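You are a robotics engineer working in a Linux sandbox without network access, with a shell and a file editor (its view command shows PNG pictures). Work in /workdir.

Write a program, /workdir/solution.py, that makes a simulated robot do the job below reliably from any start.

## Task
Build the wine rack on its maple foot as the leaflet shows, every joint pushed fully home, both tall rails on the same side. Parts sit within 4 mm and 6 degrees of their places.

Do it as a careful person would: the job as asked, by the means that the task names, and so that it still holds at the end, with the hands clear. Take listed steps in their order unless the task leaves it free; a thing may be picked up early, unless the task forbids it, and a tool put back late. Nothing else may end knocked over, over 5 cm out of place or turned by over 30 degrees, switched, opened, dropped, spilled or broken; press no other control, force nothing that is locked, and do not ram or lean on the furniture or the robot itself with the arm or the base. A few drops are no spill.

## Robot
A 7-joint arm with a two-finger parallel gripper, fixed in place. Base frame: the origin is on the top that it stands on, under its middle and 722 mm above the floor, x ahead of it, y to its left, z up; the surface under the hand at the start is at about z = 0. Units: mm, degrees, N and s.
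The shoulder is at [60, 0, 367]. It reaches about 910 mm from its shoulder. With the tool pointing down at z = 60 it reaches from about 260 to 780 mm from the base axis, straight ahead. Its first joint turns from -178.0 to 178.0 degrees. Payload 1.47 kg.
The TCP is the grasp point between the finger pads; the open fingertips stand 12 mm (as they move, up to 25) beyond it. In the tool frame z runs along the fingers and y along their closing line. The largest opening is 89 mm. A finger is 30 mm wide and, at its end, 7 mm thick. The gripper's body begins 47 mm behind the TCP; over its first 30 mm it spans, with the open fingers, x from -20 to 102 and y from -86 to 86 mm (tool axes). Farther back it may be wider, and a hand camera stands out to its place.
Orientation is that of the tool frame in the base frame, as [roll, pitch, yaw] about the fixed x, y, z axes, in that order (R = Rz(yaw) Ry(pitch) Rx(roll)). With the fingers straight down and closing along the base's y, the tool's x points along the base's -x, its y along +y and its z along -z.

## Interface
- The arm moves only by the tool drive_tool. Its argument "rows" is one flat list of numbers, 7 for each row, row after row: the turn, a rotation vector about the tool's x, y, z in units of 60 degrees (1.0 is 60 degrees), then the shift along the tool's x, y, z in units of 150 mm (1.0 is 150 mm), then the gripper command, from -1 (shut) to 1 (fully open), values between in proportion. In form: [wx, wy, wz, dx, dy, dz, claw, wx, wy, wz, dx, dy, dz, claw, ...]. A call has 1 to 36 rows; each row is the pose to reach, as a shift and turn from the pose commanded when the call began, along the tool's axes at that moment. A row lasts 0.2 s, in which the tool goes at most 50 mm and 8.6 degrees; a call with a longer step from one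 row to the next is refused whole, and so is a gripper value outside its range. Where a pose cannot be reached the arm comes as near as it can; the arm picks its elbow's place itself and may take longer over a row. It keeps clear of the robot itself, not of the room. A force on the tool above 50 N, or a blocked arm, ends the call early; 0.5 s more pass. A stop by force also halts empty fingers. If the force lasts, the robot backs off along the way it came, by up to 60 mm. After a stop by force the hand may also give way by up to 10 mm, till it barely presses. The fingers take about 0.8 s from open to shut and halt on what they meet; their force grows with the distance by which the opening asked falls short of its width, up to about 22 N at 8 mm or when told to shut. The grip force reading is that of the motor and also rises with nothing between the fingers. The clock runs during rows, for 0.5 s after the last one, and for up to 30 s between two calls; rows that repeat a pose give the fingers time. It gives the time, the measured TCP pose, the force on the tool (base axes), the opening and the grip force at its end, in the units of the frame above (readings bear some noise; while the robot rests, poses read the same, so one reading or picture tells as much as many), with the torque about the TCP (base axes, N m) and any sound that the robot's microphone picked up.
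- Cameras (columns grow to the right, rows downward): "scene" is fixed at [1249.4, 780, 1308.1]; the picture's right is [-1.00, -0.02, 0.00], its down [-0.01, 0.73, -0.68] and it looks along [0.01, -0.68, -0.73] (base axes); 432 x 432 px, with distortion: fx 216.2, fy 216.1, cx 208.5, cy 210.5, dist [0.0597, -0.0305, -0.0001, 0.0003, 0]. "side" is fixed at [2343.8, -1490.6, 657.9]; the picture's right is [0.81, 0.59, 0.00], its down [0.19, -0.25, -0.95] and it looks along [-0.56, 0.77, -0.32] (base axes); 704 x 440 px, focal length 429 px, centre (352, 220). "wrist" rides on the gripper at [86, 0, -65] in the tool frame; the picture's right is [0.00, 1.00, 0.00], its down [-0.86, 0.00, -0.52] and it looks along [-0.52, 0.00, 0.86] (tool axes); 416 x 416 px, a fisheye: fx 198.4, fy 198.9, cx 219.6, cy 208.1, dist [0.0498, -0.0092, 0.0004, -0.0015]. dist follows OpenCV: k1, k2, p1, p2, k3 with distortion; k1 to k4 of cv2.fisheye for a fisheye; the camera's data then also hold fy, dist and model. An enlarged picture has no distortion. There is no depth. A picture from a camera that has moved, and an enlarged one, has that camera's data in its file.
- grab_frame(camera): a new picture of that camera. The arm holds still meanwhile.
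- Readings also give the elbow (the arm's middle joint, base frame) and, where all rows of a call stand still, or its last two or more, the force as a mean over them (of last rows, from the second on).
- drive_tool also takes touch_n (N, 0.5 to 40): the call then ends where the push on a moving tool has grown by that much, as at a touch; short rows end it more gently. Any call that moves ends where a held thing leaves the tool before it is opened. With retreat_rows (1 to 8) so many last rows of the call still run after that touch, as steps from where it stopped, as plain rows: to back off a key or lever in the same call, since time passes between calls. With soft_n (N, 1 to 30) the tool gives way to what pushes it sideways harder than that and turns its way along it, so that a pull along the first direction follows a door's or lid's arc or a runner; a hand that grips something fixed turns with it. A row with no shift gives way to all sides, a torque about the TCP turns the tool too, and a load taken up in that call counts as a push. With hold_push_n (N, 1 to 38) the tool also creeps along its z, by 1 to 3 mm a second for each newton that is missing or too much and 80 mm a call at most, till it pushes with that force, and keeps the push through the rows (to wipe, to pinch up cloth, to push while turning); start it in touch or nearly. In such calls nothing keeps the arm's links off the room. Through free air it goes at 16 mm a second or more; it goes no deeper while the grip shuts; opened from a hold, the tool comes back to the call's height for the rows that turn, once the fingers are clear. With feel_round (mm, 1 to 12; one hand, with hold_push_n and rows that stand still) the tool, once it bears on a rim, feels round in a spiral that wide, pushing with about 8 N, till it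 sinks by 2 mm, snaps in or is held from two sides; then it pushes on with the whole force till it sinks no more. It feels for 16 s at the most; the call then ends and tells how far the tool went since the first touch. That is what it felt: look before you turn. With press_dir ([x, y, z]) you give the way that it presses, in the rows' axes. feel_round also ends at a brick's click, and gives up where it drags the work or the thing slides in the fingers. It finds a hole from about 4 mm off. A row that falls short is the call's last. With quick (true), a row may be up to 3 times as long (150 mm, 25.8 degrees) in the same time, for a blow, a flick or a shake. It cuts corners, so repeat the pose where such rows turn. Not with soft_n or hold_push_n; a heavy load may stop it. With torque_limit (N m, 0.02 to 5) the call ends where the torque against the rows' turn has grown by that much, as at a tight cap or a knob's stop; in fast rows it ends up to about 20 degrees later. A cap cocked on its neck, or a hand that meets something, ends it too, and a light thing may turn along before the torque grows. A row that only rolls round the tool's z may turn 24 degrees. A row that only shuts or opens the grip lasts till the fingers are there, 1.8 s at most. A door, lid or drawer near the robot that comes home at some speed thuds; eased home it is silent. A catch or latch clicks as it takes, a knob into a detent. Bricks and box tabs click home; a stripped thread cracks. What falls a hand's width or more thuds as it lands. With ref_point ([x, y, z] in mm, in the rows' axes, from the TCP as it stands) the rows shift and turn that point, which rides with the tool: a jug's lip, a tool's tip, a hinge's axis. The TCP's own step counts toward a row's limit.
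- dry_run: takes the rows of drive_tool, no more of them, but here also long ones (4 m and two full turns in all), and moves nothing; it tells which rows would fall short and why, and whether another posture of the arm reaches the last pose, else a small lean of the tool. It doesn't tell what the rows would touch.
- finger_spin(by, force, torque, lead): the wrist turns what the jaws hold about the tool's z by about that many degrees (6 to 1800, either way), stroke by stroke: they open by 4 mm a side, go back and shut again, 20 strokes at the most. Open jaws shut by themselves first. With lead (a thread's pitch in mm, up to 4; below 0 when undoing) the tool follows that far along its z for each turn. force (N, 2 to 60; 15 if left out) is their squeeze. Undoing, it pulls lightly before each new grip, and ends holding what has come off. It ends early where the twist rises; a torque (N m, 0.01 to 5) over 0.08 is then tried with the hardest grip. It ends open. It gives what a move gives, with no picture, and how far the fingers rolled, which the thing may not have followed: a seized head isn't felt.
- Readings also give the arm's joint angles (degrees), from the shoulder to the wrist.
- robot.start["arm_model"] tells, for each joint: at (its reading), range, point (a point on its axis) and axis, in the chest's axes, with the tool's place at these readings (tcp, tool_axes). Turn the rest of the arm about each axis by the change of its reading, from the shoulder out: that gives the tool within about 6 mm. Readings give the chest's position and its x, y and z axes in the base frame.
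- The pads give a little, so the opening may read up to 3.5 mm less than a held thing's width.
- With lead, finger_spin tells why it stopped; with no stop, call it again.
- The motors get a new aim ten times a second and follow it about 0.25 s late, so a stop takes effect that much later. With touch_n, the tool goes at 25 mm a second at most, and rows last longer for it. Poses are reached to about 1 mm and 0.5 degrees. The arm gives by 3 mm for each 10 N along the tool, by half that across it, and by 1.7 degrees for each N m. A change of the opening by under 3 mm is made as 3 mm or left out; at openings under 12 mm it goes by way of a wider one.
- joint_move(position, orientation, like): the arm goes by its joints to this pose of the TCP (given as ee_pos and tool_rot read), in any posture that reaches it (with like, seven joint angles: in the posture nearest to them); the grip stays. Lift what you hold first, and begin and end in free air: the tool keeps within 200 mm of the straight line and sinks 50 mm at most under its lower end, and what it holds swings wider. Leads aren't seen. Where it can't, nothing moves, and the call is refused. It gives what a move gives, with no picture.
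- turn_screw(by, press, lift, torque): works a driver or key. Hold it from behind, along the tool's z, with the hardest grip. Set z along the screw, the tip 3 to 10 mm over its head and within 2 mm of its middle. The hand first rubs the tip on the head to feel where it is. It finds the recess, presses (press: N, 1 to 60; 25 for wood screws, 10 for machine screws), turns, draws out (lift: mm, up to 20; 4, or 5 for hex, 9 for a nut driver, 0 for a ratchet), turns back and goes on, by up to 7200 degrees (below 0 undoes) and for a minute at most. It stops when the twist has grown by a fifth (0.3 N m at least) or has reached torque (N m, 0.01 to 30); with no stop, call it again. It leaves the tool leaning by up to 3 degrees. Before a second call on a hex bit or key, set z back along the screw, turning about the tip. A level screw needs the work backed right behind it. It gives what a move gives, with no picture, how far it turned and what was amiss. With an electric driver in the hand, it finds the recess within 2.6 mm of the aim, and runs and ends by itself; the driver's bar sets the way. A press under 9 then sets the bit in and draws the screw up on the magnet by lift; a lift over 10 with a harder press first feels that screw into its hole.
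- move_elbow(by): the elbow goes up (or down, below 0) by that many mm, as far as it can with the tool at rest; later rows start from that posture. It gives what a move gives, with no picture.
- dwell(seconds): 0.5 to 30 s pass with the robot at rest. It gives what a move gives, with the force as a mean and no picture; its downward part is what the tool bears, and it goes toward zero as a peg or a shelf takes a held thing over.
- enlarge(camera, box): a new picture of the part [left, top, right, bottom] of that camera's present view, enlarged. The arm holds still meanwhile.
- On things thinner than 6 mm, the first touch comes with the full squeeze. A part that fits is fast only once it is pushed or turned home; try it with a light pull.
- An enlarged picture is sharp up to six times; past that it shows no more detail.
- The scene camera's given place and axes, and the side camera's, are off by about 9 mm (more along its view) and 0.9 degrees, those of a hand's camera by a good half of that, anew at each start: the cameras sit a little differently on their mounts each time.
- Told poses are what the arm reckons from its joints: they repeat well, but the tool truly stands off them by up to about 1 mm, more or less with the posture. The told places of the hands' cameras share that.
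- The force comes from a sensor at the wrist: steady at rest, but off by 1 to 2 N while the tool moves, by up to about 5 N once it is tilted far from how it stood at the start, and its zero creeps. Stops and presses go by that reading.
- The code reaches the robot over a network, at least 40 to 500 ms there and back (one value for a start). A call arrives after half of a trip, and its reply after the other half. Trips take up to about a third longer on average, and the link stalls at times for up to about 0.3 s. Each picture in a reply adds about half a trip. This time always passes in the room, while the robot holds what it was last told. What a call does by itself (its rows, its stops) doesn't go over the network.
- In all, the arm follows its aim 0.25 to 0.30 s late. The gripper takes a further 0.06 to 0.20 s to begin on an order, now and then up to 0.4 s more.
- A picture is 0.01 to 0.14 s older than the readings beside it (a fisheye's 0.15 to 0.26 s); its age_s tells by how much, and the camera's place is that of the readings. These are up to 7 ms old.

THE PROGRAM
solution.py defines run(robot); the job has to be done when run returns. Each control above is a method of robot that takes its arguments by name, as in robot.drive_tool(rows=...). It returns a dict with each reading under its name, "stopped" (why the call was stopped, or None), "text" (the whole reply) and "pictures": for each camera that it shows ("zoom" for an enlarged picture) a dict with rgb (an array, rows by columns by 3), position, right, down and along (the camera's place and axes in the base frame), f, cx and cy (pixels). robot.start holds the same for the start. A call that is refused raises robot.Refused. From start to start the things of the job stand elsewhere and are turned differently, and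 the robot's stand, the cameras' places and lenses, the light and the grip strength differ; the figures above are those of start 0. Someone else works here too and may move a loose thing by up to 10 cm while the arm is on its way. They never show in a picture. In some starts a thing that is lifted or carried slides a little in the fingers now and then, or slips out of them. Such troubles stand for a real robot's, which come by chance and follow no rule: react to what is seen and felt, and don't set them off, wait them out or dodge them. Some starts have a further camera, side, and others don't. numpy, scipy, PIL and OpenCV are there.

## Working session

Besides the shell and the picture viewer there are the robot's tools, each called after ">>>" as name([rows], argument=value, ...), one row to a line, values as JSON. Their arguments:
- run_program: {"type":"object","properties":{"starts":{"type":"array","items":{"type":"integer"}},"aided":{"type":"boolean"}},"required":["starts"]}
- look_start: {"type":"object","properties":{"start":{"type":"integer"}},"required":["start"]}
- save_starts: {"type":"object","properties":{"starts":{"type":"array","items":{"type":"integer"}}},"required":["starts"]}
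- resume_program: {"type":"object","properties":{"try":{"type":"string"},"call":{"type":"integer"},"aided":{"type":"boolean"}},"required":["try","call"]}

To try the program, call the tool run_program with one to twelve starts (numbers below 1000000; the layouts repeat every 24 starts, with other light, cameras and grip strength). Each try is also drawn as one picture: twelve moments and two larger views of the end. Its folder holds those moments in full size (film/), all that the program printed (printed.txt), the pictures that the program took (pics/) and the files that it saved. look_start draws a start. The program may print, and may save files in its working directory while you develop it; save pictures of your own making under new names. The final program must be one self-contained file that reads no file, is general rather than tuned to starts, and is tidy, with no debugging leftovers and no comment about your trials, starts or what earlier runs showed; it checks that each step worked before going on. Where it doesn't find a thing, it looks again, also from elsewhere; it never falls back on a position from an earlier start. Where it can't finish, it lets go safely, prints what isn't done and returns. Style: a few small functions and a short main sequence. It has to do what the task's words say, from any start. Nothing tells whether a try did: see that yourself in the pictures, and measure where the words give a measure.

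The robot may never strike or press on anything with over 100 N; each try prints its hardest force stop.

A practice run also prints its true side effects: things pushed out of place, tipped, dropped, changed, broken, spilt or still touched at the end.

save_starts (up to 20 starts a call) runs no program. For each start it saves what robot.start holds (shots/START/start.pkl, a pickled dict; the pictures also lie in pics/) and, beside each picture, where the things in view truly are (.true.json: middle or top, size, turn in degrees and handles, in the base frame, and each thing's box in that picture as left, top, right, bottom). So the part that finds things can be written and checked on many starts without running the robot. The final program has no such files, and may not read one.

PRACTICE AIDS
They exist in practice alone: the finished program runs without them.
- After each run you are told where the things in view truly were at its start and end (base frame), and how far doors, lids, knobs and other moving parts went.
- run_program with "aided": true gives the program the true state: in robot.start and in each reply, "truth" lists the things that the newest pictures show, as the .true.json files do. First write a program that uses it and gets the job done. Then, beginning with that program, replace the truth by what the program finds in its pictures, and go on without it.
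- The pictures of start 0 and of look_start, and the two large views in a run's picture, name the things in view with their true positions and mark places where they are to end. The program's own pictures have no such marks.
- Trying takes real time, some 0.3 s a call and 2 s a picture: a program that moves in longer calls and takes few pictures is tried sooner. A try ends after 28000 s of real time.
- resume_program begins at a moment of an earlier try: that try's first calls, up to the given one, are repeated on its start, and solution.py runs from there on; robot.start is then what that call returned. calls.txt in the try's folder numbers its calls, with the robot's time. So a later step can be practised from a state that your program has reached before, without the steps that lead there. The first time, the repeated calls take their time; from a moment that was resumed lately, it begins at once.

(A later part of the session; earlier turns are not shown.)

```bash
cd /workdir; ls; ls dev; wc -l dev/p*.py dev/e6.py; cat dev/e6.py; cat dev/final.py; cat dev/lg.sh; cat dev/rs.sh
```

```text
dev
pics
runs
shots
solution.py
start0
a.py
base.py
cam.py
chaos.py
ck.py
dbg.py
e1.py
e10.py
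e11.py
e12.py
e13.py
e14.py
e15.py
e16.py
e17.py
e18.py
e19.py
e2.py
e3.py
e4.py
e5.py
e6.py
e7.py
e8.py
e9.py
fake.py
final.py
leaflets.json
lg.sh
lib.py
mk.sh
mont.py
mount2.npy
old
p0_geometry.py
p1_robot.py
p2_shapes.py
p3_vision.py
p4_bench.py
p5_survey.py
p6_handling.py
p7_work.py
p9_debug.py
rs.sh
s1.py
s2.py
s3.py
s4.py
s5.py
s6.py
sm.sh
st.py
sub.py
t1.py
t10.py
t11.py
t12.py
t13.py
t14.py
t15.py
t16.py
t17.py
t18.py
t19.py
t2.py
t20.py
t21.py
t22.py
t23.py
t24.py
t25.py
t26.py
t27.py
t28.py
t29.py
t3.py
t30.py
t31.py
t32.py
t33.py
t34.py
t35.py
t36.py
t37.py
t38.py
t39.py
t4.py
t40.py
t41.py
t42.py
t43.py
t44.py
t45.py
t46.py
t47.py
t48.py
t49.py
t5.py
t50.py
t51.py
t52.py
t53.py
t54.py
t55.py
t56.py
t6.py
t7.py
t8.py
t9.py
t_ik.py
  141 dev/p0_geometry.py
  181 dev/p1_robot.py
  136 dev/p2_shapes.py
  210 dev/p3_vision.py
  254 dev/p4_bench.py
  177 dev/p5_survey.py
  301 dev/p6_handling.py
  319 dev/p7_work.py
   24 dev/p9_debug.py
   13 dev/e6.py
 1756 total
def run(robot):
    bench = Bench(robot)
    try:
        bench.set_site(find_foot(bench))
        unfold(bench)
        calibrate(bench)
        bench.steps = leaflet_steps(bench.foot)
        build(bench)
        withdraw(bench)
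    except (Trouble, robot.Refused) as trouble:
        print("Giving up:", trouble)
        let_go(bench)
    report(bench)
"""Writes the clean solution.py: the library without its debugging lines."""
import glob,re
s=''.join(open(f).read() for f in sorted(glob.glob('/workdir/dev/p[0-8]_*.py')))+open('/workdir/dev/e6.py').read()
s=''.join(l for l in s.splitlines(True) if '# DEBUG' not in l).replace(', debug=None','')
assert 'log(' not in s and 'save(' not in s and 'debug' not in s.lower()
compile(s,'solution.py','exec'); open('/workdir/solution.py','w').write(s); print(len(s.splitlines()),'lines')
#!/bin/bash
# lg.sh RUN FROM TO : condensed log
grep -v "^lifted\|^gentle\|^swarm\|^  fit" /workdir/runs/$1/log.txt | sed 's/  */ /g; s/\[ /[/g; s/; the commanded.*one//' | cut -c1-${4:-150} | sed -n "${2:-1},${3:-9999}p" | cat -n
#!/bin/bash
# rs.sh RUN TIME [main]: build a solution that goes on from the first 'fit' checkpoint at or after TIME; prints the call number
cd /workdir; f=$(ls runs/$1/*_fit.pkl | awk -F/ -v t=$2 '{split($3,a,"_"); if (a[1]+0>=t) {print; exit}}'); t=$(basename $f | cut -d_ -f1)
dev/mk.sh ${3:-dev/e12.py}; echo "PATH = '/workdir/$f'" >> solution.py
echo $f $(awk -v t=$t '$2<=t+0.06{n=$1} END{print "call",n}' runs/$1/calls.txt)
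```

```bash
cd /workdir; cat dev/p0_geometry.py dev/p1_robot.py dev/p2_shapes.py
```

```text
"""Builds the wine rack: lower rails, posts, runners, upper rails, finials. Units: mm, degrees, N."""
from collections import namedtuple
from copy import copy
from functools import lru_cache
from itertools import accumulate, compress, islice, permutations, product

import cv2
import numpy as np
from scipy.ndimage import gaussian_filter, map_coordinates
from scipy.optimize import least_squares
from scipy.sparse.csgraph import dijkstra
from scipy.spatial.transform import Rotation

X, Y, Z = np.eye(3)
inverse = np.linalg.inv
length = np.linalg.norm


class Trouble(Exception):
    """A step did not go as it should."""


# ---------------------------------------------------------------- geometry

def frame(at=(0, 0, 0), yaw=0.0, pitch=0.0, roll=0.0):
    """A 4 x 4 pose from a place and angles."""
    pose = np.eye(4)
    pose[:3, :3] = Rotation.from_euler("xyz", [roll, pitch, yaw], degrees=True).as_matrix()
    pose[:3, 3] = at
    return pose


def angles_of(pose):
    """Roll, pitch and yaw."""
    return Rotation.from_matrix(pose[:3, :3]).as_euler("xyz", degrees=True)


def nudge(step):
    """A pose from a shift and a rotation vector."""
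    pose = np.eye(4)
    pose[:3, :3] = cv2.Rodrigues(np.radians(np.asarray(step[3:], float)))[0]
    pose[:3, 3] = step[:3]
    return pose


def between(a, b):
    """The shift and rotation vector that lead from pose a to pose b, in a's axes."""
    relative = inverse(a) @ b
    return np.r_[relative[:3, 3], Rotation.from_matrix(relative[:3, :3]).as_rotvec(degrees=True)]


def apply(pose, points):
    return np.asarray(points, float) @ pose[:3, :3].T + pose[:3, 3]


def shifted(pose, by):
    pose = pose.copy()
    pose[:3, 3] += by
    return pose


def raised(pose, by):
    return shifted(pose, Z * by)


def backed(tool, by):
    return tool @ frame(-Z * by)


def unit(v):
    return v / np.maximum(length(v, axis=-1, keepdims=True), 1e-9)


def heading(v):
    return np.degrees(np.arctan2(v[1], v[0]))


def wrap(angle):
    return (angle + 180) % 360 - 180


def downward(at, yaw, pitch=0.0):
    """A tool pose with the camera's side towards yaw; pitch swings the fingers to that side."""
    return frame(at, yaw, roll=180) @ frame(pitch=pitch)


def box(x, y, z):
    """A box from its spans, as the pose of its middle and its half sizes."""
    spans = np.array([x, y, z], float)
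    return frame(spans.mean(1)), np.ptp(spans, axis=1) / 2


def around(at, half):
    return frame(at), np.full(3, float(half))


def moved_boxes(pose, boxes):
    return [(pose @ middle, half) for middle, half in boxes]


def skin(boxes, gap):
    """Points spread over the faces of boxes."""
    points = []
    for middle, half in boxes:
        grid = np.stack(np.meshgrid(*[np.linspace(-h, h, int(2 * h / gap) + 2) for h in half]), -1).reshape(-1, 3)
        points.append(apply(middle, grid[np.isclose(np.abs(grid), half).any(1)]))
    return np.concatenate(points)


def nearby(boxes, points, reach):
    """The boxes that come within a reach of the span of the points."""
    if not boxes or not len(points):
        return []
    middles, halves = (np.array(column) for column in zip(*boxes))
    centres, spans = middles[:, :3, 3], np.einsum("nij,nj->ni", np.abs(middles[:, :3, :3]), halves) + reach
    return list(compress(boxes, (np.maximum(points.min(0) - centres, centres - points.max(0)) < spans).all(1)))


def distances(points, boxes, most):
    """How far each point is from the boxes, up to a most that is of interest."""
    squares = np.full(len(points), most ** 2)
    for middle, half in nearby(boxes, points, most):
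        gaps = np.maximum(np.abs((points - middle[:3, 3]) @ middle[:3, :3]) - half, 0)
        squares = np.minimum(squares, np.einsum("ij,ij->i", gaps, gaps))
    return np.sqrt(squares)


def clear(points, boxes, margin):
    return distances(points, boxes, margin + 0.1).min() >= margin


def hidden(eye, points, boxes):
    """Which of the points have a box between them and the eye."""
    behind, sights = np.zeros(len(points), bool), (points - eye).T
    for middle, half in nearby(boxes, np.vstack([eye, points]), 0):
        origin, rates = (eye - middle[:3, 3]) @ middle[:3, :3], 1 / (middle[:3, :3].T @ sights + 1e-9)
        through, either_side = -origin[:, None] * rates, half[:, None] * np.abs(rates)
        behind |= np.maximum((through - either_side).max(0), 0) < np.minimum((through + either_side).min(0), 0.995)
    return behind


# ---------------------------------------------------------------- the robot

PAD_HALF = 15
SWINGS = (0, -28, 28, -42, 42)  # how the elbow may be tilted aside, the best first
STAND = [box((-110, 110), (-100, 100), (0, 68)), box((-130, 138), (-133, 218), (68, 101)), box((-10, 130), (-70, 70), (101, 430))]
MAST, MAST_ROOM = (-95, 185), 112  # the pole on the robot's stand, and how far the elbow has to keep from it
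PALM = [box((-22, 22), (-52, 52), (-60, -45)), box((-38, 38), (-52, 52), (-150, -60)),
        box((-58, -32), (-22, 22), (-122, -80)), box((-45, 45), (-45, 45), (-290, -150))]
CAMERA_MOUNT = [box((72, 108), (-15, 15), (-100, -55)), box((38, 90), (-15, 15), (-135, -95))]


def fingertip(width):
    """How far the fingers stand beyond the TCP at an opening."""
    return 24.5 - 12.5 * (width / 89) ** 2.7


@lru_cache(maxsize=None)
def finger_boxes(width):
    tip, boxes = fingertip(width), []
    for half, thick, z in ((PAD_HALF, 7, (tip - 10, tip)), (16, 13, (tip - 38, tip - 10)),
                           (14, 28, (tip - 55, tip - 38)), (14, 47, (-90, tip - 55))):
        boxes += [box((-half, half), (side * width / 2, side * (width / 2 + thick)), z) for side in (-1, 1)]
    return boxes


@lru_cache(maxsize=None)
def finger_skin(width):
    return skin(finger_boxes(width), 8)


BODY_SKIN = skin(PALM + CAMERA_MOUNT, 14)


class Arm:
    """Kinematics. Postures keep the elbow ahead of the shoulder or low, away from what is behind the robot."""

    def __init__(self, start):
        model = start["arm_model"]
        chest, tool = np.eye(4), np.eye(4)
        chest[:3, :3], chest[:3, 3] = np.transpose(start["chest axes"]), start["chest position"]
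        tool[:3, :3], tool[:3, 3] = Rotation.from_matrix(np.transpose(model["tool_axes"])).as_matrix(), model["tcp"]
        self.zero, self.tool = np.array(model["at"]), chest @ tool
        self.points, self.axes = apply(chest, model["point"]), unit(np.array(model["axis"]) @ chest[:3, :3].T)
        self.twists = np.zeros((7, 4, 4))
        self.twists[:, :3, :3] = np.cross(np.eye(3), self.axes[:, None])
        self.twists[:, :3, 3] = np.cross(self.points, self.axes)
        self.low, self.high = np.array(model["range"]).T + [[12], [-12]]
        self.low[[1, 2, 3, 5]], self.high[2] = (-12, -120, 30, -45), 120  # no elbow far back or stretched out
        self.shoulder, self.shelf = self.points[1], frame([0, 0, 700])

    def chain(self, joints):
        """Each joint's point and axis, and the tool's pose."""
        angles = np.radians(joints - self.zero)[:, None, None]
        links = np.eye(4) + np.sin(angles) * self.twists + (1 - np.cos(angles)) * self.twists @ self.twists
        poses = np.array(list(accumulate(links, np.matmul)))
        points, axes = (np.einsum("nij,nj->ni", poses[:, :3, :3], v) for v in (self.points, self.axes))
        return points + poses[:, :3, 3], axes, poses[-1] @ self.tool

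    def solve(self, pose, swing):
        """Joint angles that come nearest to a pose with the elbow's axis tilted by swing, and whether they reach it."""
        bearing = heading(apply(pose, [0, 0, -230]) - self.shoulder)
        twist, third = np.clip(wrap(bearing - heading(pose[:3, 1]) - 90), -150, 150), 80 * np.sign(swing)
        joints = np.array([bearing - third, 25, third, 110, 0, 60, twist])
        for _ in range(20):
            points, axes, tool = self.chain(joints)
            miss = np.r_[pose[:3, 3] - tool[:3, 3], 200 * cv2.Rodrigues(pose[:3, :3] @ tool[:3, :3].T)[0].ravel()]
            slopes = np.radians(np.c_[np.cross(axes, tool[:3, 3] - points), 200 * axes])
            tilting = np.cross(axes, axes[3])[:, 2] * (np.arange(7) < 3) if swing else np.eye(7)[2]
            tilt = np.degrees(axes[3, 2]) if swing else joints[2]
            rows = np.vstack([slopes.T, 0.03 * tilting, 0.005 * np.eye(7)[4], 0.02 * np.eye(7)])
            step = np.linalg.solve(rows.T @ rows, rows[:8].T @ np.r_[miss, 0.03 * (swing - tilt), -0.005 * joints[4]])
            last, joints = joints, np.clip(joints + step * min(1, 25 / np.abs(step).max()), self.low, self.high)
            if np.abs(joints - last).max() < 0.2:
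                break
        return joints, length(miss) < 1

    def posture(self, pose, swing=0):
        """Joint angles for a pose that keep the elbow off the shelf, or None."""
        joints, reached = self.solve(pose, swing)
        return joints if reached and self.elbow_room(joints) > (70 if swing else 55) else None

    def hops(self, start, end):
        """Postures on the way to an end, so close that moving the joints evenly or the tool evenly comes to the same."""
        halfway, span = (start + end) / 2, np.abs(end - start).max()
        first, middle, last = (self.chain(joints)[2] for joints in (start, halfway, end))
        roll, pitch, yaw = angles_of(first) + wrap(angles_of(last) - angles_of(first)) / 2
        gap = between(middle, frame((first + last)[:3, 3] / 2, yaw, pitch, roll))
        if span < 15 or (span < 120 and length(gap[:3]) < 14 and length(gap[3:]) < 4):
            return [end]
        return self.hops(start, halfway) + self.hops(halfway, end)

    def swing_of(self, joints):
        tilt = np.degrees(self.chain(joints)[1][3, 2])
        return min(SWINGS, key=lambda swing: abs(swing - tilt))

    def elbow_room(self, joints):
        """How far the elbow and the root of the forearm are ahead of the shelf's lower front edge, or under it."""
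        points, axes, _ = self.chain(joints)
        if length(points[3, :2] - MAST) < MAST_ROOM:
            return 0
        root = points[4] + axes[4] * ((points[3] - points[4]) @ axes[4] + 40)
        ahead, _, above = apply(inverse(self.shelf), [points[3] - 90 * axes[3], points[3] + 45 * axes[3], root]).T
        return np.hypot(np.maximum(ahead, 0), np.minimum(above, 0)).min()


class Hand:
    """The robot's controls in terms of absolute poses; aim is the pose that was commanded last."""

    def __init__(self, robot):
        self.robot, self.state, self.arm = robot, robot.start, Arm(robot.start)
        self.aim, self.claw = self.pose, 1.0

    @property
    def pose(self):
        roll, pitch, yaw = self.state["tool_rot"]
        return frame(self.state["ee_pos"], yaw, pitch, roll)

    @property
    def joints(self):
        return np.array(self.state["joint angles"])

    @property
    def width(self):
        return self.state["grip_width"]

    @property
    def force(self):
        return np.array(self.state["ft_force"])

    def drive(self, poses, **options):
        """One row for each pose. Tells whether the call was stopped."""
        steps = [between(self.aim, pose) for pose in poses]
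        rows = [float(v) for step in steps for v in (*step[3:] / 60, *step[:3] / 150, self.claw)]
        self.state = self.robot.drive_tool(rows=rows, **options)
        self.aim = self.pose if self.state["stopped"] else poses[-1]
        return bool(self.state["stopped"])

    def move(self, *goals, pace=30.0, rest=0, **options):
        """Straight lines through the goals. Tells whether the tool was stopped on the way."""
        poses = [self.aim]
        for goal in goals:
            start, step = poses[-1], between(poses[-1], goal)
            count = int(np.ceil(max(length(step[:3]) / pace, length(step[3:]) / 6, 1)))
            poses += [start @ nudge(step * i / count) for i in range(1, count + 1)]
        poses = poses[1:] + [poses[-1]] * rest
        return any(self.drive(poses[i:i + 36], **options) for i in range(0, len(poses), 36))

    def rest(self):
        self.state = self.robot.dwell(seconds=0.5)

    def grip(self, width):
        self.claw = float(np.clip(width / 44.4 - 1, -1, 1))
        self.drive([self.aim] * 5)

    def hop(self, joints, pose, gently):
        """Gentle moves are made by rows, but only where the elbow has room to stray and the wrist is well bent."""
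        arm, ends = self.arm, (self.joints, joints)
        if gently and all(arm.elbow_room(end) > 90 and not arm.swing_of(end) and end[5] > 20 for end in ends):
            self.move(pose, pace=18)
            log("gentle", (self.joints - joints).round(), self.arm.elbow_room(joints), self.arm.elbow_room(self.joints))  # DEBUG
        else:
            self.state = self.robot.joint_move(position=pose[:3, 3].tolist(), orientation=angles_of(pose).tolist(), like=joints.tolist())
            self.aim = self.pose if self.state["stopped"] else pose
        if self.state["stopped"]:
            raise Trouble(f"the arm was stopped on its way: {self.state['stopped']}")

    def swing(self, end, goal=None, gently=False):
        """Goes to a posture, in which goal is the tool's exact pose. Tells whether it got there without straying."""
        for joints in self.arm.hops(self.joints, end):
            last = joints is end and goal is not None
            try:
                self.hop(joints, goal if last else self.arm.chain(joints)[2], gently)
            except self.robot.Refused:
                log("REFUSED", self.joints.round(), joints.round())  # DEBUG
                return False
            if not last and np.abs(self.joints - joints).max() > 20:
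                log("strayed", gently, self.joints.round(), joints.round())  # DEBUG
                return False
        return True


# ---------------------------------------------------------------- the parts
# A part's origin is the middle of its underside, x runs along it and z is up.
# An edge is a set of rows: point, tangent, and the normals of the two faces that meet there.

def spaced(a, b, gap=3.0):
    count = max(1, round(length(b - a) / gap))
    return a + np.outer((np.arange(count) + 0.5) / count, b - a)


def edge_rows(points, tangent, face, other):
    return np.stack(np.broadcast_arrays(points, tangent, face, other), 1)


def moved_edges(pose, edges):
    turned = edges @ pose[:3, :3].T
    turned[:, 0] += pose[:3, 3]
    return turned


def slab_edges(profile, thickness):
    """The edges of a board that is cut to a profile in x and z."""
    corners = np.array([[x, 0, z] for x, z in profile], float)
    runs = unit(np.diff(corners, axis=0))
    faces, half, rows = np.cross(runs, Y), Y * thickness / 2, []
    for i, (run, face) in enumerate(zip(runs, faces)):
        rows += [edge_rows(spaced(corners[i], corners[i + 1]) + side * half, run, face, side * Y) for side in (-1, 1)]
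        if i and faces[i - 1] @ run < -0.5:
            rows.append(edge_rows(spaced(corners[i] - 0.8 * half, corners[i] + 0.8 * half, 1.5), Y, faces[i - 1], face))
    return np.concatenate(rows)


def radials(gap):
    angles = np.radians(np.arange(0, 360, gap))
    return np.c_[np.cos(angles), np.sin(angles), 0 * angles]


def rim_edges(centre, radius, face, wall):
    """A level circle between a flat face and a round wall, whose normal is given as outward and upward."""
    out = radials(7.5 if radius > 8 else 15)
    return edge_rows(centre + radius * out, np.cross(Z, out), face, out * wall[0] + Z * wall[1])


def lathe_surface(*profiles):
    """Points and normals, ring by ring, of a part that is turned to profiles of radius and height."""
    rings = []
    for corners in map(np.array, profiles):
        for a, b in zip(corners, corners[1:]):
            inward, up = unit(b - a)
            rings += [[radius * radials(6) + z * Z, up * radials(6) - inward * Z] for radius, z in spaced(a, b)]
    return np.swapaxes(rings, 0, 1)


def mirrored(corners):
    return [(-x, z) for x, z in corners[::-1]]


def rail_edges(height, half, depth):
    radius = (half ** 2 + depth ** 2) / (2 * depth)
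    angles = np.linspace(-1, 1, 13) * np.arcsin(half / radius)
    top = [(x + radius * np.sin(a), height - depth + radius * (1 - np.cos(a))) for x in (-84.6, 0, 84.6) for a in angles]
    end = [(144.7, height), (152.7, height - 8.5), (152.7, 0), (144, 0), (144, 13), (116, 13), (116, 0), (0, 0)]
    return slab_edges(mirrored(end) + top + end, 12)


def bar_edges():
    end = [(53.5, 26), (53.5, 13), (66.5, 13), (66.5, 26), (110, 26), (110, 0), (0, 0)]
    holes = [rim_edges([x, 0, 13 + 13 * up], 5.5, up * Z, (0, up)) for x, up in product((-93, 93), (-1, 1))]
    return np.concatenate([slab_edges(mirrored(end) + end, 24), *holes])


class Shape:
    """Boxes to keep clear of, and what to see a part by: its hue, its edges and, if it is turned, its round surface."""

    def __init__(self, name, boxes, hue=None, edges=None, surface=None):
        self.name, self.boxes, self.hue, self.edges, self.surface = name, boxes, hue, edges, surface
        self.skin, self.turned = skin(boxes, 8), surface is not None
        self.height, self.radius = self.skin[:, 2].max(), self.skin[:, 1].max()
        self.centre = Z * self.height / 2

    @property
    def top_edges(self):
        return self.edges[self.edges[:, 0, 2] > self.height - 0.2]

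    def outline(self, eye, up):
        """Points, tangents and outward directions of the edges and contours that the eye sees, in the part's frame.
        The lower edges of a board are left out, as they lie among its shadows."""
        facing, out = np.einsum("nij,nj->ni", self.edges[:, 2:], unit(eye - self.edges[:, 0])), unit(self.edges[:, 2:].sum(1))
        seen = (facing.max(1) > 0.12) & ((facing.min(1) > 0.1) | (facing.min(1) < 0.02)) & (self.turned | (out @ up > -0.3))
        rows = [np.stack([self.edges[seen, 0], self.edges[seen, 1], out[seen]])]
        if self.turned:
            front = np.pad((self.surface[1] * (eye - self.surface[0])).sum(2) > 0, ((1, 1), (0, 0)), "edge")
            within = front[2:] & front[:-2] & (np.roll(front, 1, 1) & np.roll(front, -1, 1))[1:-1]
            points, normals = self.surface[:, front[1:-1] & ~within]
            rows.append([points, unit(np.cross(normals, eye - points)), normals])
        return np.concatenate(rows, 1)


# A hue is the least and the most of green over red and of blue over red, where the board counts as grey.
RED, WALNUT, MAPLE = ((0, 0), (0.55, 0.6)), ((0.5, 0), (0.87, 0.9)), ((0.92, 0.79), (1, 0.93))
RAIL_X, POST_X, BAR_Y, STOREY = 60, 93, 130, 121
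TALL = Shape("tall rail", [box((-153, 153), (-6, 6), (0, 66.6))], WALNUT, rail_edges(66.6, 16, 14.6))
LOW = Shape("low rail", [box((-153, 153), (-6, 6), (0, 47))], WALNUT, rail_edges(47, 31.7, 13.7))
RUNNER = Shape("runner", [box((-110, 110), (-12, 12), (0, 26))], MAPLE, bar_edges())
BAR = Shape("bar of the foot", RUNNER.boxes, MAPLE, RUNNER.top_edges)
FOOT = Shape("foot", [box((-110, 110), (y - 12, y + 12), (0, 26)) for y in (-BAR_Y, BAR_Y)] + [box((-25, 25), (-118, 118), (0, 14))],
             MAPLE, np.concatenate([moved_edges(frame(y * Y), BAR.edges) for y in (-BAR_Y, BAR_Y)]))
POST = Shape("post", [box((-11.3, 11.3), (-11.3, 11.3), (16, 111)), box((-5, 5), (-5, 5), (0, 150))], WALNUT,
             np.concatenate([rim_edges(16 * Z, 9.9, -Z, (1, 0)), rim_edges(111 * Z, 9.9, Z, (1, 0)),
                             rim_edges(150 * Z, 3.2, Z, (0.83, 0.55))]),
             lathe_surface([(9.8, 16), (11.3, 63.5), (9.8, 111)], [(4.9, 122), (4.9, 146)]))
FINIAL = Shape("finial", [box((-12, 12), (-12, 12), (0, 30))], RED,
               np.concatenate([rim_edges(0 * Z, 12, -Z, (1, 0)), rim_edges(0 * Z, 5.4, -Z, (0, -1))]),
               lathe_surface([(12, 0)] + [(12 * np.cos(a), 14 + 16 * np.sin(a)) for a in np.radians(range(0, 90, 8))]))


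class Part:
    def __init__(self, shape, pose):
        self.shape, self.pose, self.fitted = shape, pose, False

    @property
    def boxes(self):
        return moved_boxes(self.pose, self.shape.boxes)

    @property
    def skin(self):
        return apply(self.pose, self.shape.skin)

    @property
    def middle(self):
        return apply(self.pose, self.shape.centre)

    @property
    def upright(self):
        return self.pose[2, 2] > 0.9
```

```bash
cd /workdir; cat dev/p3_vision.py dev/p4_bench.py
```

```text
# ---------------------------------------------------------------- seeing

CELL, VOXEL, SWELL = 2.5, 5, 0.25

Fit = namedtuple("Fit", "pose support evidence")  # the share of a part's edge points that are in place; how many more are than not


class View:
    """A picture with its lens, the camera's pose, and the boxes that block its sight."""

    def __init__(self, picture, camera, blockers):
        self.image = cv2.GaussianBlur(picture["rgb"].astype(np.float32), (0, 0), 0.7)
        self.camera, self.blockers = camera, blockers
        self.focal = np.array([picture["f"], picture.get("fy", picture["f"])])
        self.centre = np.array([picture["cx"], picture["cy"]]) - 0.5
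        self.fisheye = list(picture["dist"]) if picture.get("model") == "fisheye" else None

    def project(self, points, camera=None):
        camera = self.camera if camera is None else camera
        local = (points - camera[:3, 3]) @ camera[:3, :3]
        if self.fisheye is None:
            scale = 1 / np.maximum(local[..., 2], 1e-3)
        else:
            radius = np.maximum(np.hypot(local[..., 0], local[..., 1]), 1e-6)
            angle = np.minimum(np.arctan2(radius, local[..., 2]), 1.6)
            scale = angle * np.polyval([*self.fisheye[::-1], 1], angle ** 2) / radius
        return local[..., :2] * scale[..., None] * self.focal + self.centre

    def shows(self, points, others=()):
        eye, pixels = self.camera[:3, 3], self.project(points)
        seen = ((pixels > 3) & (pixels < np.array(self.image.shape[1::-1]) - 4)).all(-1)
        seen &= unit(points - eye) @ self.camera[:3, 2] > 0.48
        seen[seen] = ~hidden(eye, points[seen], [*self.blockers, *others])
        return seen

    def covers(self, grid):
        """What it shows of a grid, judged at every third point."""
        coarse = self.shows(grid[1::3, 1::3]).astype(np.uint8)
        return cv2.resize(coarse, grid.shape[1::-1], interpolation=cv2.INTER_NEAREST)

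    def sample(self, pixels):
        grid = pixels.astype(np.float32)
        return cv2.remap(self.image, grid[..., 0], grid[..., 1], cv2.INTER_LINEAR)


def told_pose(picture):
    pose = frame(picture["position"])
    pose[:3, :3] = Rotation.from_matrix(np.transpose([picture["right"], picture["down"], picture["along"]])).as_matrix()
    return pose


class Eye:
    """The hand's camera; mount is how it truly sits, relative to its told place on the tool."""

    def __init__(self, hand):
        self.hand, self.mount, self.fixtures = hand, np.eye(4), []
        picture = hand.robot.start["pictures"]["wrist"]
        self.place = inverse(hand.pose) @ told_pose(picture)
        self.lens = self.view(picture)

    def view(self, picture):
        tool, blockers = self.hand.pose, finger_boxes(round(self.hand.width)) + PALM[:2]
        return View(picture, tool @ self.place @ self.mount, moved_boxes(tool, blockers) + self.fixtures)

    def wide(self):
        self.hand.rest()
        return self.view(self.hand.robot.grab_frame(camera="wrist")["pictures"]["wrist"])

    def close(self, points):
        """An enlarged picture round the points."""
        pixels = self.lens.project(np.asarray(points), self.hand.pose @ self.place @ self.mount).clip(0, 416)
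        low, high = pixels.min(0), pixels.max(0)
        half = np.clip((high - low).max() / 2 + 8, 35, 130)
        centre = np.clip((low + high) / 2, half, 416 - half)
        window = [int(v) for v in (*(centre - half), *(centre + half))]
        return self.view(self.hand.robot.enlarge(camera="wrist", box=window)["pictures"]["zoom"])


def match_edges(view, points, tangents, reach):
    """For each model point the best edge across it: pixel, normal, pixels per mm, and whether there is one."""
    pixels = view.project(points)
    along = unit(view.project(points + 0.1 * tangents) - pixels)
    normal = along[:, ::-1] * [1, -1]
    across = unit(np.cross(tangents, points - view.camera[:3, 3]))
    scale = length(view.project(points + across) - pixels, axis=1)
    window = np.maximum(reach * scale, 2.0)[:, None]
    offsets = np.arange(-np.ceil(window.max()) - 2, np.ceil(window.max()) + 2.1, 0.5)
    line = pixels[:, None] + offsets[:, None] * normal[:, None]
    colours = sum(view.sample(line + k * along[:, None]) for k in (-2, -1, 0, 1, 2)) / 5
    slope = length(colours[:, 4:] - colours[:, :-4], axis=2) / 2 / np.sqrt((colours[:, 2:-2].mean(2) + 20) / 120)
    offsets = offsets[2:-2]
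    peak = (slope[:, 1:-1] >= slope[:, :-2]) & (slope[:, 1:-1] > slope[:, 2:])
    nearness = np.clip(1 - 0.7 * (offsets[1:-1] / window) ** 2, 0, 1) * (np.abs(offsets[1:-1]) <= window)
    merit = peak * np.sqrt(slope[:, 1:-1]) * nearness
    rows, best = np.arange(len(points)), merit.argmax(1) + 1
    left, top, right = (slope[rows, best + k] for k in (-1, 0, 1))
    offset = offsets[best] + 0.25 * (left - right) / np.minimum(left - 2 * top + right, -1e-6)
    found = (merit.max(1) > 0) & (top > 2.5)
    return pixels + np.where(found, offset, 0)[:, None] * normal, normal, scale, found


def refine(shape, pose, views, slack, reaches=(5, 3, 2, 1, 1), others=(), pivot=0 * Z, debug=None):
    """Fits a part to the edges in the views. slack is how far each coordinate of its pose is in doubt, turning about
    pivot; a seventh unknown is how much stouter it looks. Gives a Fit."""
    prior, step = np.array([*slack, SWELL], float), np.zeros(7)
    free, centred, back = np.flatnonzero(prior), pose @ frame(pivot), frame(-np.asarray(pivot))

    def misses(trial):
        part = centred @ nudge(trial[:6]) @ back
        return np.concatenate([((view.project(apply(part, points + trial[6] * out)) - pixels) * normal).sum(1) / size
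                               for view, points, out, pixels, normal, size, _ in matches])

    for reach in reaches:
        matches = []
        for view in views:
            outline = shape.outline(apply(inverse(pose), view.camera[:3, 3]), pose[2, :3])
            points, tangents, out = outline[:, view.shows(apply(pose, outline[0]), others)]
            if len(points) > 3:
                found = match_edges(view, apply(pose, points + step[6] * out), tangents @ pose[:3, :3].T, reach)
                matches.append((view, points, out, *found))
        if not matches:
            return Fit(pose, 0.0, -np.inf)
        scale, found = (np.concatenate([match[k] for match in matches]) for k in (5, 6))
        spread, miss = np.maximum(0.3 * reach, 0.6 / scale), misses(step)
        slopes = np.transpose([(misses(step + 0.01 * np.eye(7)[k]) - miss) / 0.01 for k in free])
        for _ in range(4):
            weight = found / (1 + (miss / spread) ** 2) ** 2 / spread ** 2 / 4
            change = np.linalg.solve(slopes.T * weight @ slopes + np.diag(prior[free] ** -2),
                                     -slopes.T @ (weight * miss) - step[free] * prior[free] ** -2)
            step[free] += change
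            miss = miss + slopes @ change
        pose = centred @ nudge(step[:6]) @ back
    good = found & (np.abs(miss) < np.maximum(0.6, 1.2 / scale))
    if debug is not None: debug.update(matches=matches, miss=miss, good=good, pose=pose, found=found, swell=step[6])  # DEBUG
    return Fit(pose, float(good.sum() / (len(good) + 3)), 2 * good.sum() - len(good))


def level_grid(area, height, border=0):
    """Points at one height over an area, which is a box, and over a border of so many cells round it."""
    middle, half = area
    x, y = np.meshgrid(*(CELL * np.arange(-n, n + 1) for n in (half[:2] / CELL).astype(int) + border))
    return apply(middle, np.dstack([x, y, np.full_like(x, height - middle[2, 3])]))


def edge_field(view, grid):
    """The directions of the edges in a view, laid onto a level grid as doubled angles, and what it shows of it."""
    image, seen = cv2.GaussianBlur(view.sample(view.project(grid)), (0, 0), 0.6), view.covers(grid)
    gx, gy = (cv2.Sobel(image, cv2.CV_32F, k, 1 - k) / 8 for k in (1, 0))
    xx, yy, xy = (gx * gx).sum(2), (gy * gy).sum(2), (gx * gy).sum(2)
    field = np.dstack([xx - yy, 2 * xy]) / (xx + yy + 0.6 * (image.mean(2) + 20))[..., None]
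    return cv2.GaussianBlur(field * seen[..., None], (0, 0), 0.7), seen


def peaks(score, count, apart):
    """Rows and columns of the highest scores."""
    score, found = score.astype(np.float32), []
    for _ in range(count):
        found.append(np.unravel_index(score.argmax(), score.shape))
        cv2.circle(score, (int(found[-1][1]), int(found[-1][0])), apart, -1, -1)
    return found


def by_edges(shape, views, area, base, count):
    """Upright poses on a level base at which the shape's top edges fit the views best, with their scores."""
    edges, yaws = shape.top_edges, np.arange(0, 180, 2.0)
    pad = int(length(edges[:, 0, :2], axis=1).max() / CELL) + 2
    grid = level_grid(area, base + shape.height, pad)
    fields, seen = zip(*(edge_field(view, grid) for view in views))
    field, scores = (sum(fields) / np.maximum(sum(seen), 1)[..., None]).astype(np.float32), []
    for yaw in yaws:
        turned = moved_edges(frame(yaw=yaw), edges)
        cells = np.round(turned[:, 0, :2] / CELL).astype(int) + pad
        angle = 2 * np.arctan2(turned[:, 1, 1], turned[:, 1, 0])
        stencil = np.zeros((2 * pad + 1, 2 * pad + 1, 2), np.float32)
        np.add.at(stencil, (cells[:, 1], cells[:, 0]), -np.c_[np.cos(angle), np.sin(angle)] / len(edges))
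        scores.append(cv2.matchTemplate(field, stencil, cv2.TM_CCORR))
    score, yaw = np.max(scores, 0), yaws[np.argmax(scores, 0)] + heading(area[0][:3, 0])
    return [(frame([*grid[row + pad, column + pad, :2], base], yaw[row, column]), float(score[row, column]))
            for row, column in peaks(score, count, 3)]


def by_colour(shape, volume, count):
    """Middles and angles (roll, pitch, yaw) at which a shape best fills a volume, found by a swarm of guesses."""
    core, random = skin([(middle, half - 4) for middle, half in shape.boxes], 14) - shape.centre, np.random.default_rng(0)
    spread, volume = [0, 90, 180] if shape.turned else [90, 30, 180], volume.copy()

    def cells(states, points):
        turned = Rotation.from_euler("xyz", states[:, 3:], degrees=True).as_matrix() @ points.T
        return np.moveaxis(turned + states[:, :3, None], 1, 0) / VOXEL

    def scores(states):
        return map_coordinates(smooth, cells(states, core), order=1).mean(1)
    for _ in range(count):
        smooth = gaussian_filter(volume, 0.7)
        seeds = np.argwhere(smooth > 0.25) * VOXEL
        if not len(seeds):
            return
        states = np.c_[random.choice(seeds, 2000), random.uniform(-1, 1, (2000, 3)) * spread]
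        score = scores(states)
        for size in np.geomspace(10, 1, 30):
            trials = states + random.normal(size=states.shape) * size * [1, 1, 1, 2 * (not shape.turned), 0.7, 0.7]
            states, score = np.r_[states, trials], np.r_[score, scores(trials)]
            best = np.argsort(-score)[:int(150 * size)]
            states, score = states[best], score[best]
        log("swarm", shape.name, states[0], score[0])  # DEBUG
        taken = np.round(cells(states[:1], np.r_[core, shape.skin - shape.centre])[:, 0]).astype(int)
        for step in product((-1, 0, 1), repeat=3):
            volume.flat[np.ravel_multi_index(taken + np.c_[list(step)], volume.shape, "clip")] = 0
        if score[0] > 0.1:
            yield states[0, :3], states[0, 3:]
# ---------------------------------------------------------------- the bench, and getting about over it

BOARD_TOP = 12
BOARD = box((-130, 190), (-400, 400), (-BOARD_TOP, 0))  # these are in the frame of the foot
SHELF_EDGE, INLAND = (-335, 0, 688), (50, 270, np.inf)
HOLDERS = [box((-97, 157), (351, 385), (0, 18))] + [box((x - 11, x + 11), (y - 15, y + 15), (0, 10))
                                                    for x, y in product((-50, 110), (-195, -251, -307, -363))]
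SHEET, SHEET_LEAN = (420, 297), -27
BEHIND_BOARD = moved_boxes(frame([-162, 0, -BOARD_TOP], pitch=SHEET_LEAN),  # where the leaflet may lean
                           [box((-250, 0), (-360, 130), (0, 300)), box((-250, -45), (130, 250), (0, 320))])
UNSEEN = Shape("unseen things", [box((-130, 190), (-400, 400), (0, 165))])
TABLE = box((-1500, 1500), (-1500, 1500), (-50, 0))


def leaning(arm, pose, angle):
    """A tool pose with the fingers swung towards the robot."""
    return nudge([*pose[:3, 3], *angle * unit(np.cross(Z, pose[:3, 3] - arm.shoulder))]) @ shifted(pose, -pose[:3, 3])


def detours(arm, pose):
    """Poses above and round a pose."""
    yield backed(pose, 60)
    for i, (x, y, z, lean) in enumerate(np.random.default_rng(0).uniform([-1, -1, 0, -1], 1, (70, 4))):
        yield shifted(leaning(arm, pose, 25 * lean), (60 + 3 * i) * np.array([x, y, 1.2 * z]))


class Bench:
    """The robot, and what it knows of the things in front of it."""

    def __init__(self, robot):
        self.hand = Hand(robot)
        self.eye = Eye(self.hand)
        self.foot, self.site, self.parts, self.leaflet = None, None, [], []
        self.held, self.hold, self.in_hand, self.swings = None, None, None, SWINGS
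        self.steps, self.parked, self.setbacks = [], [], 0

    def set_site(self, foot):
        self.foot, self.site = Part(FOOT, foot), foot
        self.foot.fitted = True
        self.parts = [self.foot, Part(UNSEEN, foot)]
        self.eye.fixtures, self.leaflet = moved_boxes(foot, [BOARD] + HOLDERS), moved_boxes(foot, BEHIND_BOARD)
        self.hand.arm.shelf = foot @ frame(SHELF_EDGE)

    def floor(self, at):
        """The height of the board or the table at places."""
        return BOARD_TOP * (np.abs(apply(inverse(self.site @ BOARD[0]), at)) < BOARD[1])[..., :2].all(-1)

    def inward(self, at):
        """The shifts that bring places in from the table's edges, to where a thing that falls stays on it."""
        local = apply(inverse(self.site), at)
        return (np.minimum(local, INLAND) - local) @ self.site[:3, :3].T

    def others(self, *skipped):
        return [b for part in self.parts if part not in (self.held, *skipped) and part.shape is not UNSEEN for b in part.boxes]

    def obstacles(self, *skipped):
        fixtures = STAND + [TABLE] + self.eye.fixtures + self.leaflet
        return fixtures + [b for part in self.parts if part not in (self.held, *skipped) for b in part.boxes]

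    @property
    def rack(self):
        return [part for part in self.parts if part.fitted]

    def open_slots(self):
        """The empty slots of the leaflet's first step that is not done."""
        return next(filter(None, ([slot for slot in step if not slot.part] for step in self.steps)), [])

    def loose(self, *shapes):
        return [part for part in self.parts if part.shape in shapes and not part.fitted]

    def bulk(self, width):
        """Points on the hand and its load."""
        load = [apply(self.in_hand, self.held.shape.skin)] if self.held else []
        return np.concatenate([BODY_SKIN, finger_skin(round(width)), *load])

    def leg_is_clear(self, start, end, ends, width):
        """Whether the hand and its load stay clear on a move by the joints, more widely away from the route's ends."""
        points, obstacles, span, arm = self.bulk(width), self.obstacles(), np.abs(end - start), self.hand.arm
        elbow_margin = min(40, arm.elbow_room(self.hand.joints) - 3)
        for share in np.linspace(1, 0, int(span.max() / 3) + 3, endpoint=False) if span.any() else [1]:
            joints = start + share * (end - start)
            tool = arm.chain(joints)[2]
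            margin = min(22, 2 + 0.15 * length(ends - tool[:3, 3], axis=1).min())
            if not clear(apply(tool, points), obstacles, margin) or arm.elbow_room(joints) < elbow_margin:
                return False
        return True

    def route(self, start, end, width):
        """Postures that lead from one posture to another: straight there, or the shortest clear way through detours."""
        arm, stops = self.hand.arm, [start, end]
        ends = np.array([arm.chain(joints)[2][:3, 3] for joints in stops])

        @lru_cache(maxsize=None)
        def passable(a, b):
            return self.leg_is_clear(stops[a], stops[b], ends, width)
        if not passable(1, 1):
            return None
        if passable(0, 1):
            return [end]
        for origin in (start, end):
            for pose, swing in product(detours(arm, arm.chain(origin)[2]), {0, arm.swing_of(origin)}):
                if (joints := arm.posture(pose, swing)) is not None and self.leg_is_clear(joints, joints, ends, width):
                    stops.append(joints)
        places = np.array([[*arm.chain(joints)[2][:3, 3], *3 * joints] for joints in stops])
        costs = length(places[:, None] - places, axis=2) + 150
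        if self.held:
            costs += 5 * length(self.inward(places[:, :3]), axis=1)
        for _ in range(600):
            before, path = dijkstra(costs, indices=0, return_predecessors=True)[1], [1]
            while path[0] > 0:
                path.insert(0, before[path[0]])
            if path[0] < 0:
                break
            blocked = next((leg for leg in zip(path, path[1:]) if not passable(*leg)), None)
            if not blocked:
                return [stops[i] for i in path[1:]]
            costs[blocked] = np.inf
        return None

    def go(self, goal, swing=0):
        """Goes to a goal if there is a clear way to it, and tells whether it did. Where the arm strays, it plans anew."""
        hand, end, rolls = self.hand, self.hand.arm.posture(goal, swing), self.held and self.held.shape.turned
        for gently in (rolls, rolls, False, False):
            if end is None or not (stops := self.route(hand.joints, end, hand.width)):
                break
            if all(hand.swing(joints, goal if joints is end else None, gently) for joints in stops):
                return True
        return False

    def travel(self, *goals, swings=SWINGS):
        """Goes to the first of the goals that there is a clear way to, with the elbow up if that can be done."""
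        if not any(self.go(goal, swing) for swing, goal in product(swings, goals)):
            raise Trouble("there is no clear way")

    def back_away(self):
        """Takes the hand out of a tight place by touch, the way that leaves it the most room."""
        hand, obstacles = self.hand, self.obstacles()
        points, ways = apply(hand.pose, self.bulk(hand.width)), [Z, -hand.pose[:3, 2], *unit(radials(45) + Z)]
        if not clear(points, obstacles, 2):
            way = max(ways, key=lambda way: sum(distances(points + far * way, obstacles, 20).sum() for far in (10, 25, 40, 60)))
            log("back away", way)  # DEBUG
            hand.move(shifted(hand.aim, 60 * way), touch_n=8)

    def pass_by(self, pose):
        """Takes the load to a pose, or a little above it, if there is ample room. Tells whether it did."""
        hand, vias = self.hand, []
        for up, angle in product((0, 20, 40), (0, 10, 20, 30)):
            via = raised(leaning(hand.arm, pose, angle), up)
            if clear(apply(via, self.bulk(hand.width)), self.obstacles(), 18) and (joints := hand.arm.posture(via)) is not None:
                if self.leg_is_clear(hand.joints, joints, np.array([hand.aim[:3, 3], via[:3, 3]]), hand.width):
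                    return self.go(via)
                vias.append(via)
        return any(map(self.go, vias[:1]))

    def carry(self, goal, swing):
        """Brings the load to a goal. One that could roll comes along the board, not across the rack or by the table's edge."""
        along = self.site[:3, 1]
        far = np.clip((self.hand.aim - goal)[:3, 3] @ along, -320, 320)
        for share in np.linspace(1, 0, round(abs(far) / 160), endpoint=False) if self.held.shape.turned else ():
            self.pass_by(shifted(goal, share * far * along))
        self.travel(goal, swings=[swing])

    def viewpoints(self, target):
        """Tool poses that point the camera at a target, those with a free view first; other ones after each setback."""
        bearing, camera, poses = heading(target - self.hand.arm.shoulder), self.eye.place[:3, 3], []
        for pitch, turn in product((16, 0, -16, -32), np.roll([0, 45, -45, 90, -90], -(self.setbacks // 2))):
            pose = downward([0, 0, 0], bearing + turn, pitch)
            poses.append(shifted(pose, target - apply(pose, camera + 340 * unit(np.array([-0.28, 0, 1])))))
        return sorted(poses, key=lambda pose: hidden(apply(pose, camera), target[None] + 30 * Z, self.others())[0])


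def sight_foot(bench, view, area):
    """The foot as a view shows it, with its x away from the robot, and the support for the less certain of its bars."""
    def support(pose):
        return min(refine(BAR, pose @ frame(y * Y), [view], np.zeros(6), (1,)).support for y in (-BAR_Y, BAR_Y))
    guesses = [pose for lift in (-8, 0, 8) for pose, score in by_edges(FOOT, [view], area, BOARD_TOP + lift, 3) if score > 0.3]
    pose = max((refine(FOOT, pose, [view], [8, 8, 8, 0.5, 0.5, 3]).pose for pose in guesses), key=support, default=area[0])
    return pose @ frame(yaw=180 * ((pose[:3, 3] - bench.hand.arm.shoulder) @ pose[:3, 0] < 0)), support(pose)


def find_foot(bench):
    """Looks round from where the hand is, turning only the wrist."""
    hand, first = bench.hand, bench.hand.joints
    for spin in (0, 80, 160, 240):
        joints = first - np.r_[np.zeros(6), np.sign(first[6]) * spin]
        if spin:
            hand.swing(joints)
        view = bench.eye.wide()
        pose, support = sight_foot(bench, view, around(view.camera[:3, 3], 480))
        log("foot", spin, pose[:3, 3], support)  # DEBUG
        if support > 0.7:
            return frame([*pose[:2, 3], BOARD_TOP], heading(pose[:3, 0]))
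    raise Trouble("the foot is not to be seen")


def unfolding(bench, turns):
    """Postures that swing and turn the elbow out from under the shelf, stand the upper arm up and line up the joints."""
    arm, now, front = bench.hand.arm, bench.hand.joints, heading(bench.site[:3, 0])
    points, axes, tool = arm.chain(now)
    idle = np.linalg.svd(np.c_[np.cross(axes, tool[:3, 3] - points), axes].T)[2][-1]

    def postures(swing, lift, turn):
        swung, bend = now + swing * idle, np.array([0, 0, 0, -1, 0, 1, 0])
        turned = np.r_[np.clip(swung[0] + turn, front - 165, 165), swung[1:]]
        return np.array([now, swung + lift * bend, turned + lift * bend, turned + 15 * bend,
                         [turned[0], 0, front - turned[0], 103, 0, 77, now[6]], [front, 12, 0, 103, 0, 65, 0]])

    def danger(joints):
        tool = arm.chain(joints)[2]
        rooms = (arm.elbow_room(joints), (inverse(arm.shelf) @ tool)[0, 3] / 2 + 20, tool[2, 3] - 235)
        return np.exp(-np.array(rooms) / 10).sum()

    def cost(path):
        dangers = [danger(joints) for a, b in zip(path, path[1:]) for joints in np.linspace(a, b, 6)]
        return sum(dangers) + np.abs(path[2] - now).sum() / 3000
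    return min((postures(*way) for way in product((0, 25, -25), (0, 6), turns)), key=cost)[1:]


def unfold(bench):
    hand = bench.hand
    for turns in ((0, 15, -15, 30, -30, 45, 60, 75), (0, 15, -15), (0,)):
        if all(np.abs(joints - hand.joints).max() < 1 or hand.swing(joints) for joints in unfolding(bench, turns)):
            return
    raise Trouble("the arm cannot unfold")


def calibrate(bench):
    """Finds how the camera sits on the hand, and the foot's exact place, from several views of the foot."""
    guess, eye, sightings = bench.foot.pose, bench.eye, []
    for turn, x, y in ((-80, 40, 0), (0, 0, -60), (80, 60, -20), (0, 60, 40)):
        yaw = heading(guess[:3, 3] - bench.hand.arm.shoulder) + turn
        bench.travel(*(downward(apply(guess, [x + out, y, 205]), yaw) for out in (0, 40, 80)))
        view = eye.wide()
        pose = sight_foot(bench, view, around(guess[:3, 3], 130))[0]
        views = [eye.close(apply(pose, [[-115, y, 26], [115, y, 26]])) for y in (-BAR_Y, BAR_Y)]
        pose, support, _ = refine(FOOT, pose, views, [3, 3, 3, 1, 1, 1], (2, 1, 1))
        log("sighting", between(guess, pose), support)  # DEBUG
        if support > 0.85:
            sightings.append((view.camera, inverse(view.camera) @ pose))
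    if len(sightings) < 3:
        raise Trouble("the foot could not be measured")

    def foot(x):
        return guess @ frame([x[6], x[7], 0], x[8])

    def misfit(x):
        gaps = [between(foot(x), camera @ nudge(x[:6]) @ seen) * [1, 1, 1, 2, 2, 4] for camera, seen in sightings]
        return np.r_[np.ravel(gaps), x[:3] / 20, x[3:6] / 3]
    fit = least_squares(misfit, np.zeros(9))
    log("mount", fit.x[:6], "foot", foot(fit.x)[:3, 3], heading(foot(fit.x)[:3, 0]), "worst", np.abs(fit.fun).max())  # DEBUG
    eye.mount = nudge(fit.x[:6])
    bench.set_site(foot(fit.x))
```

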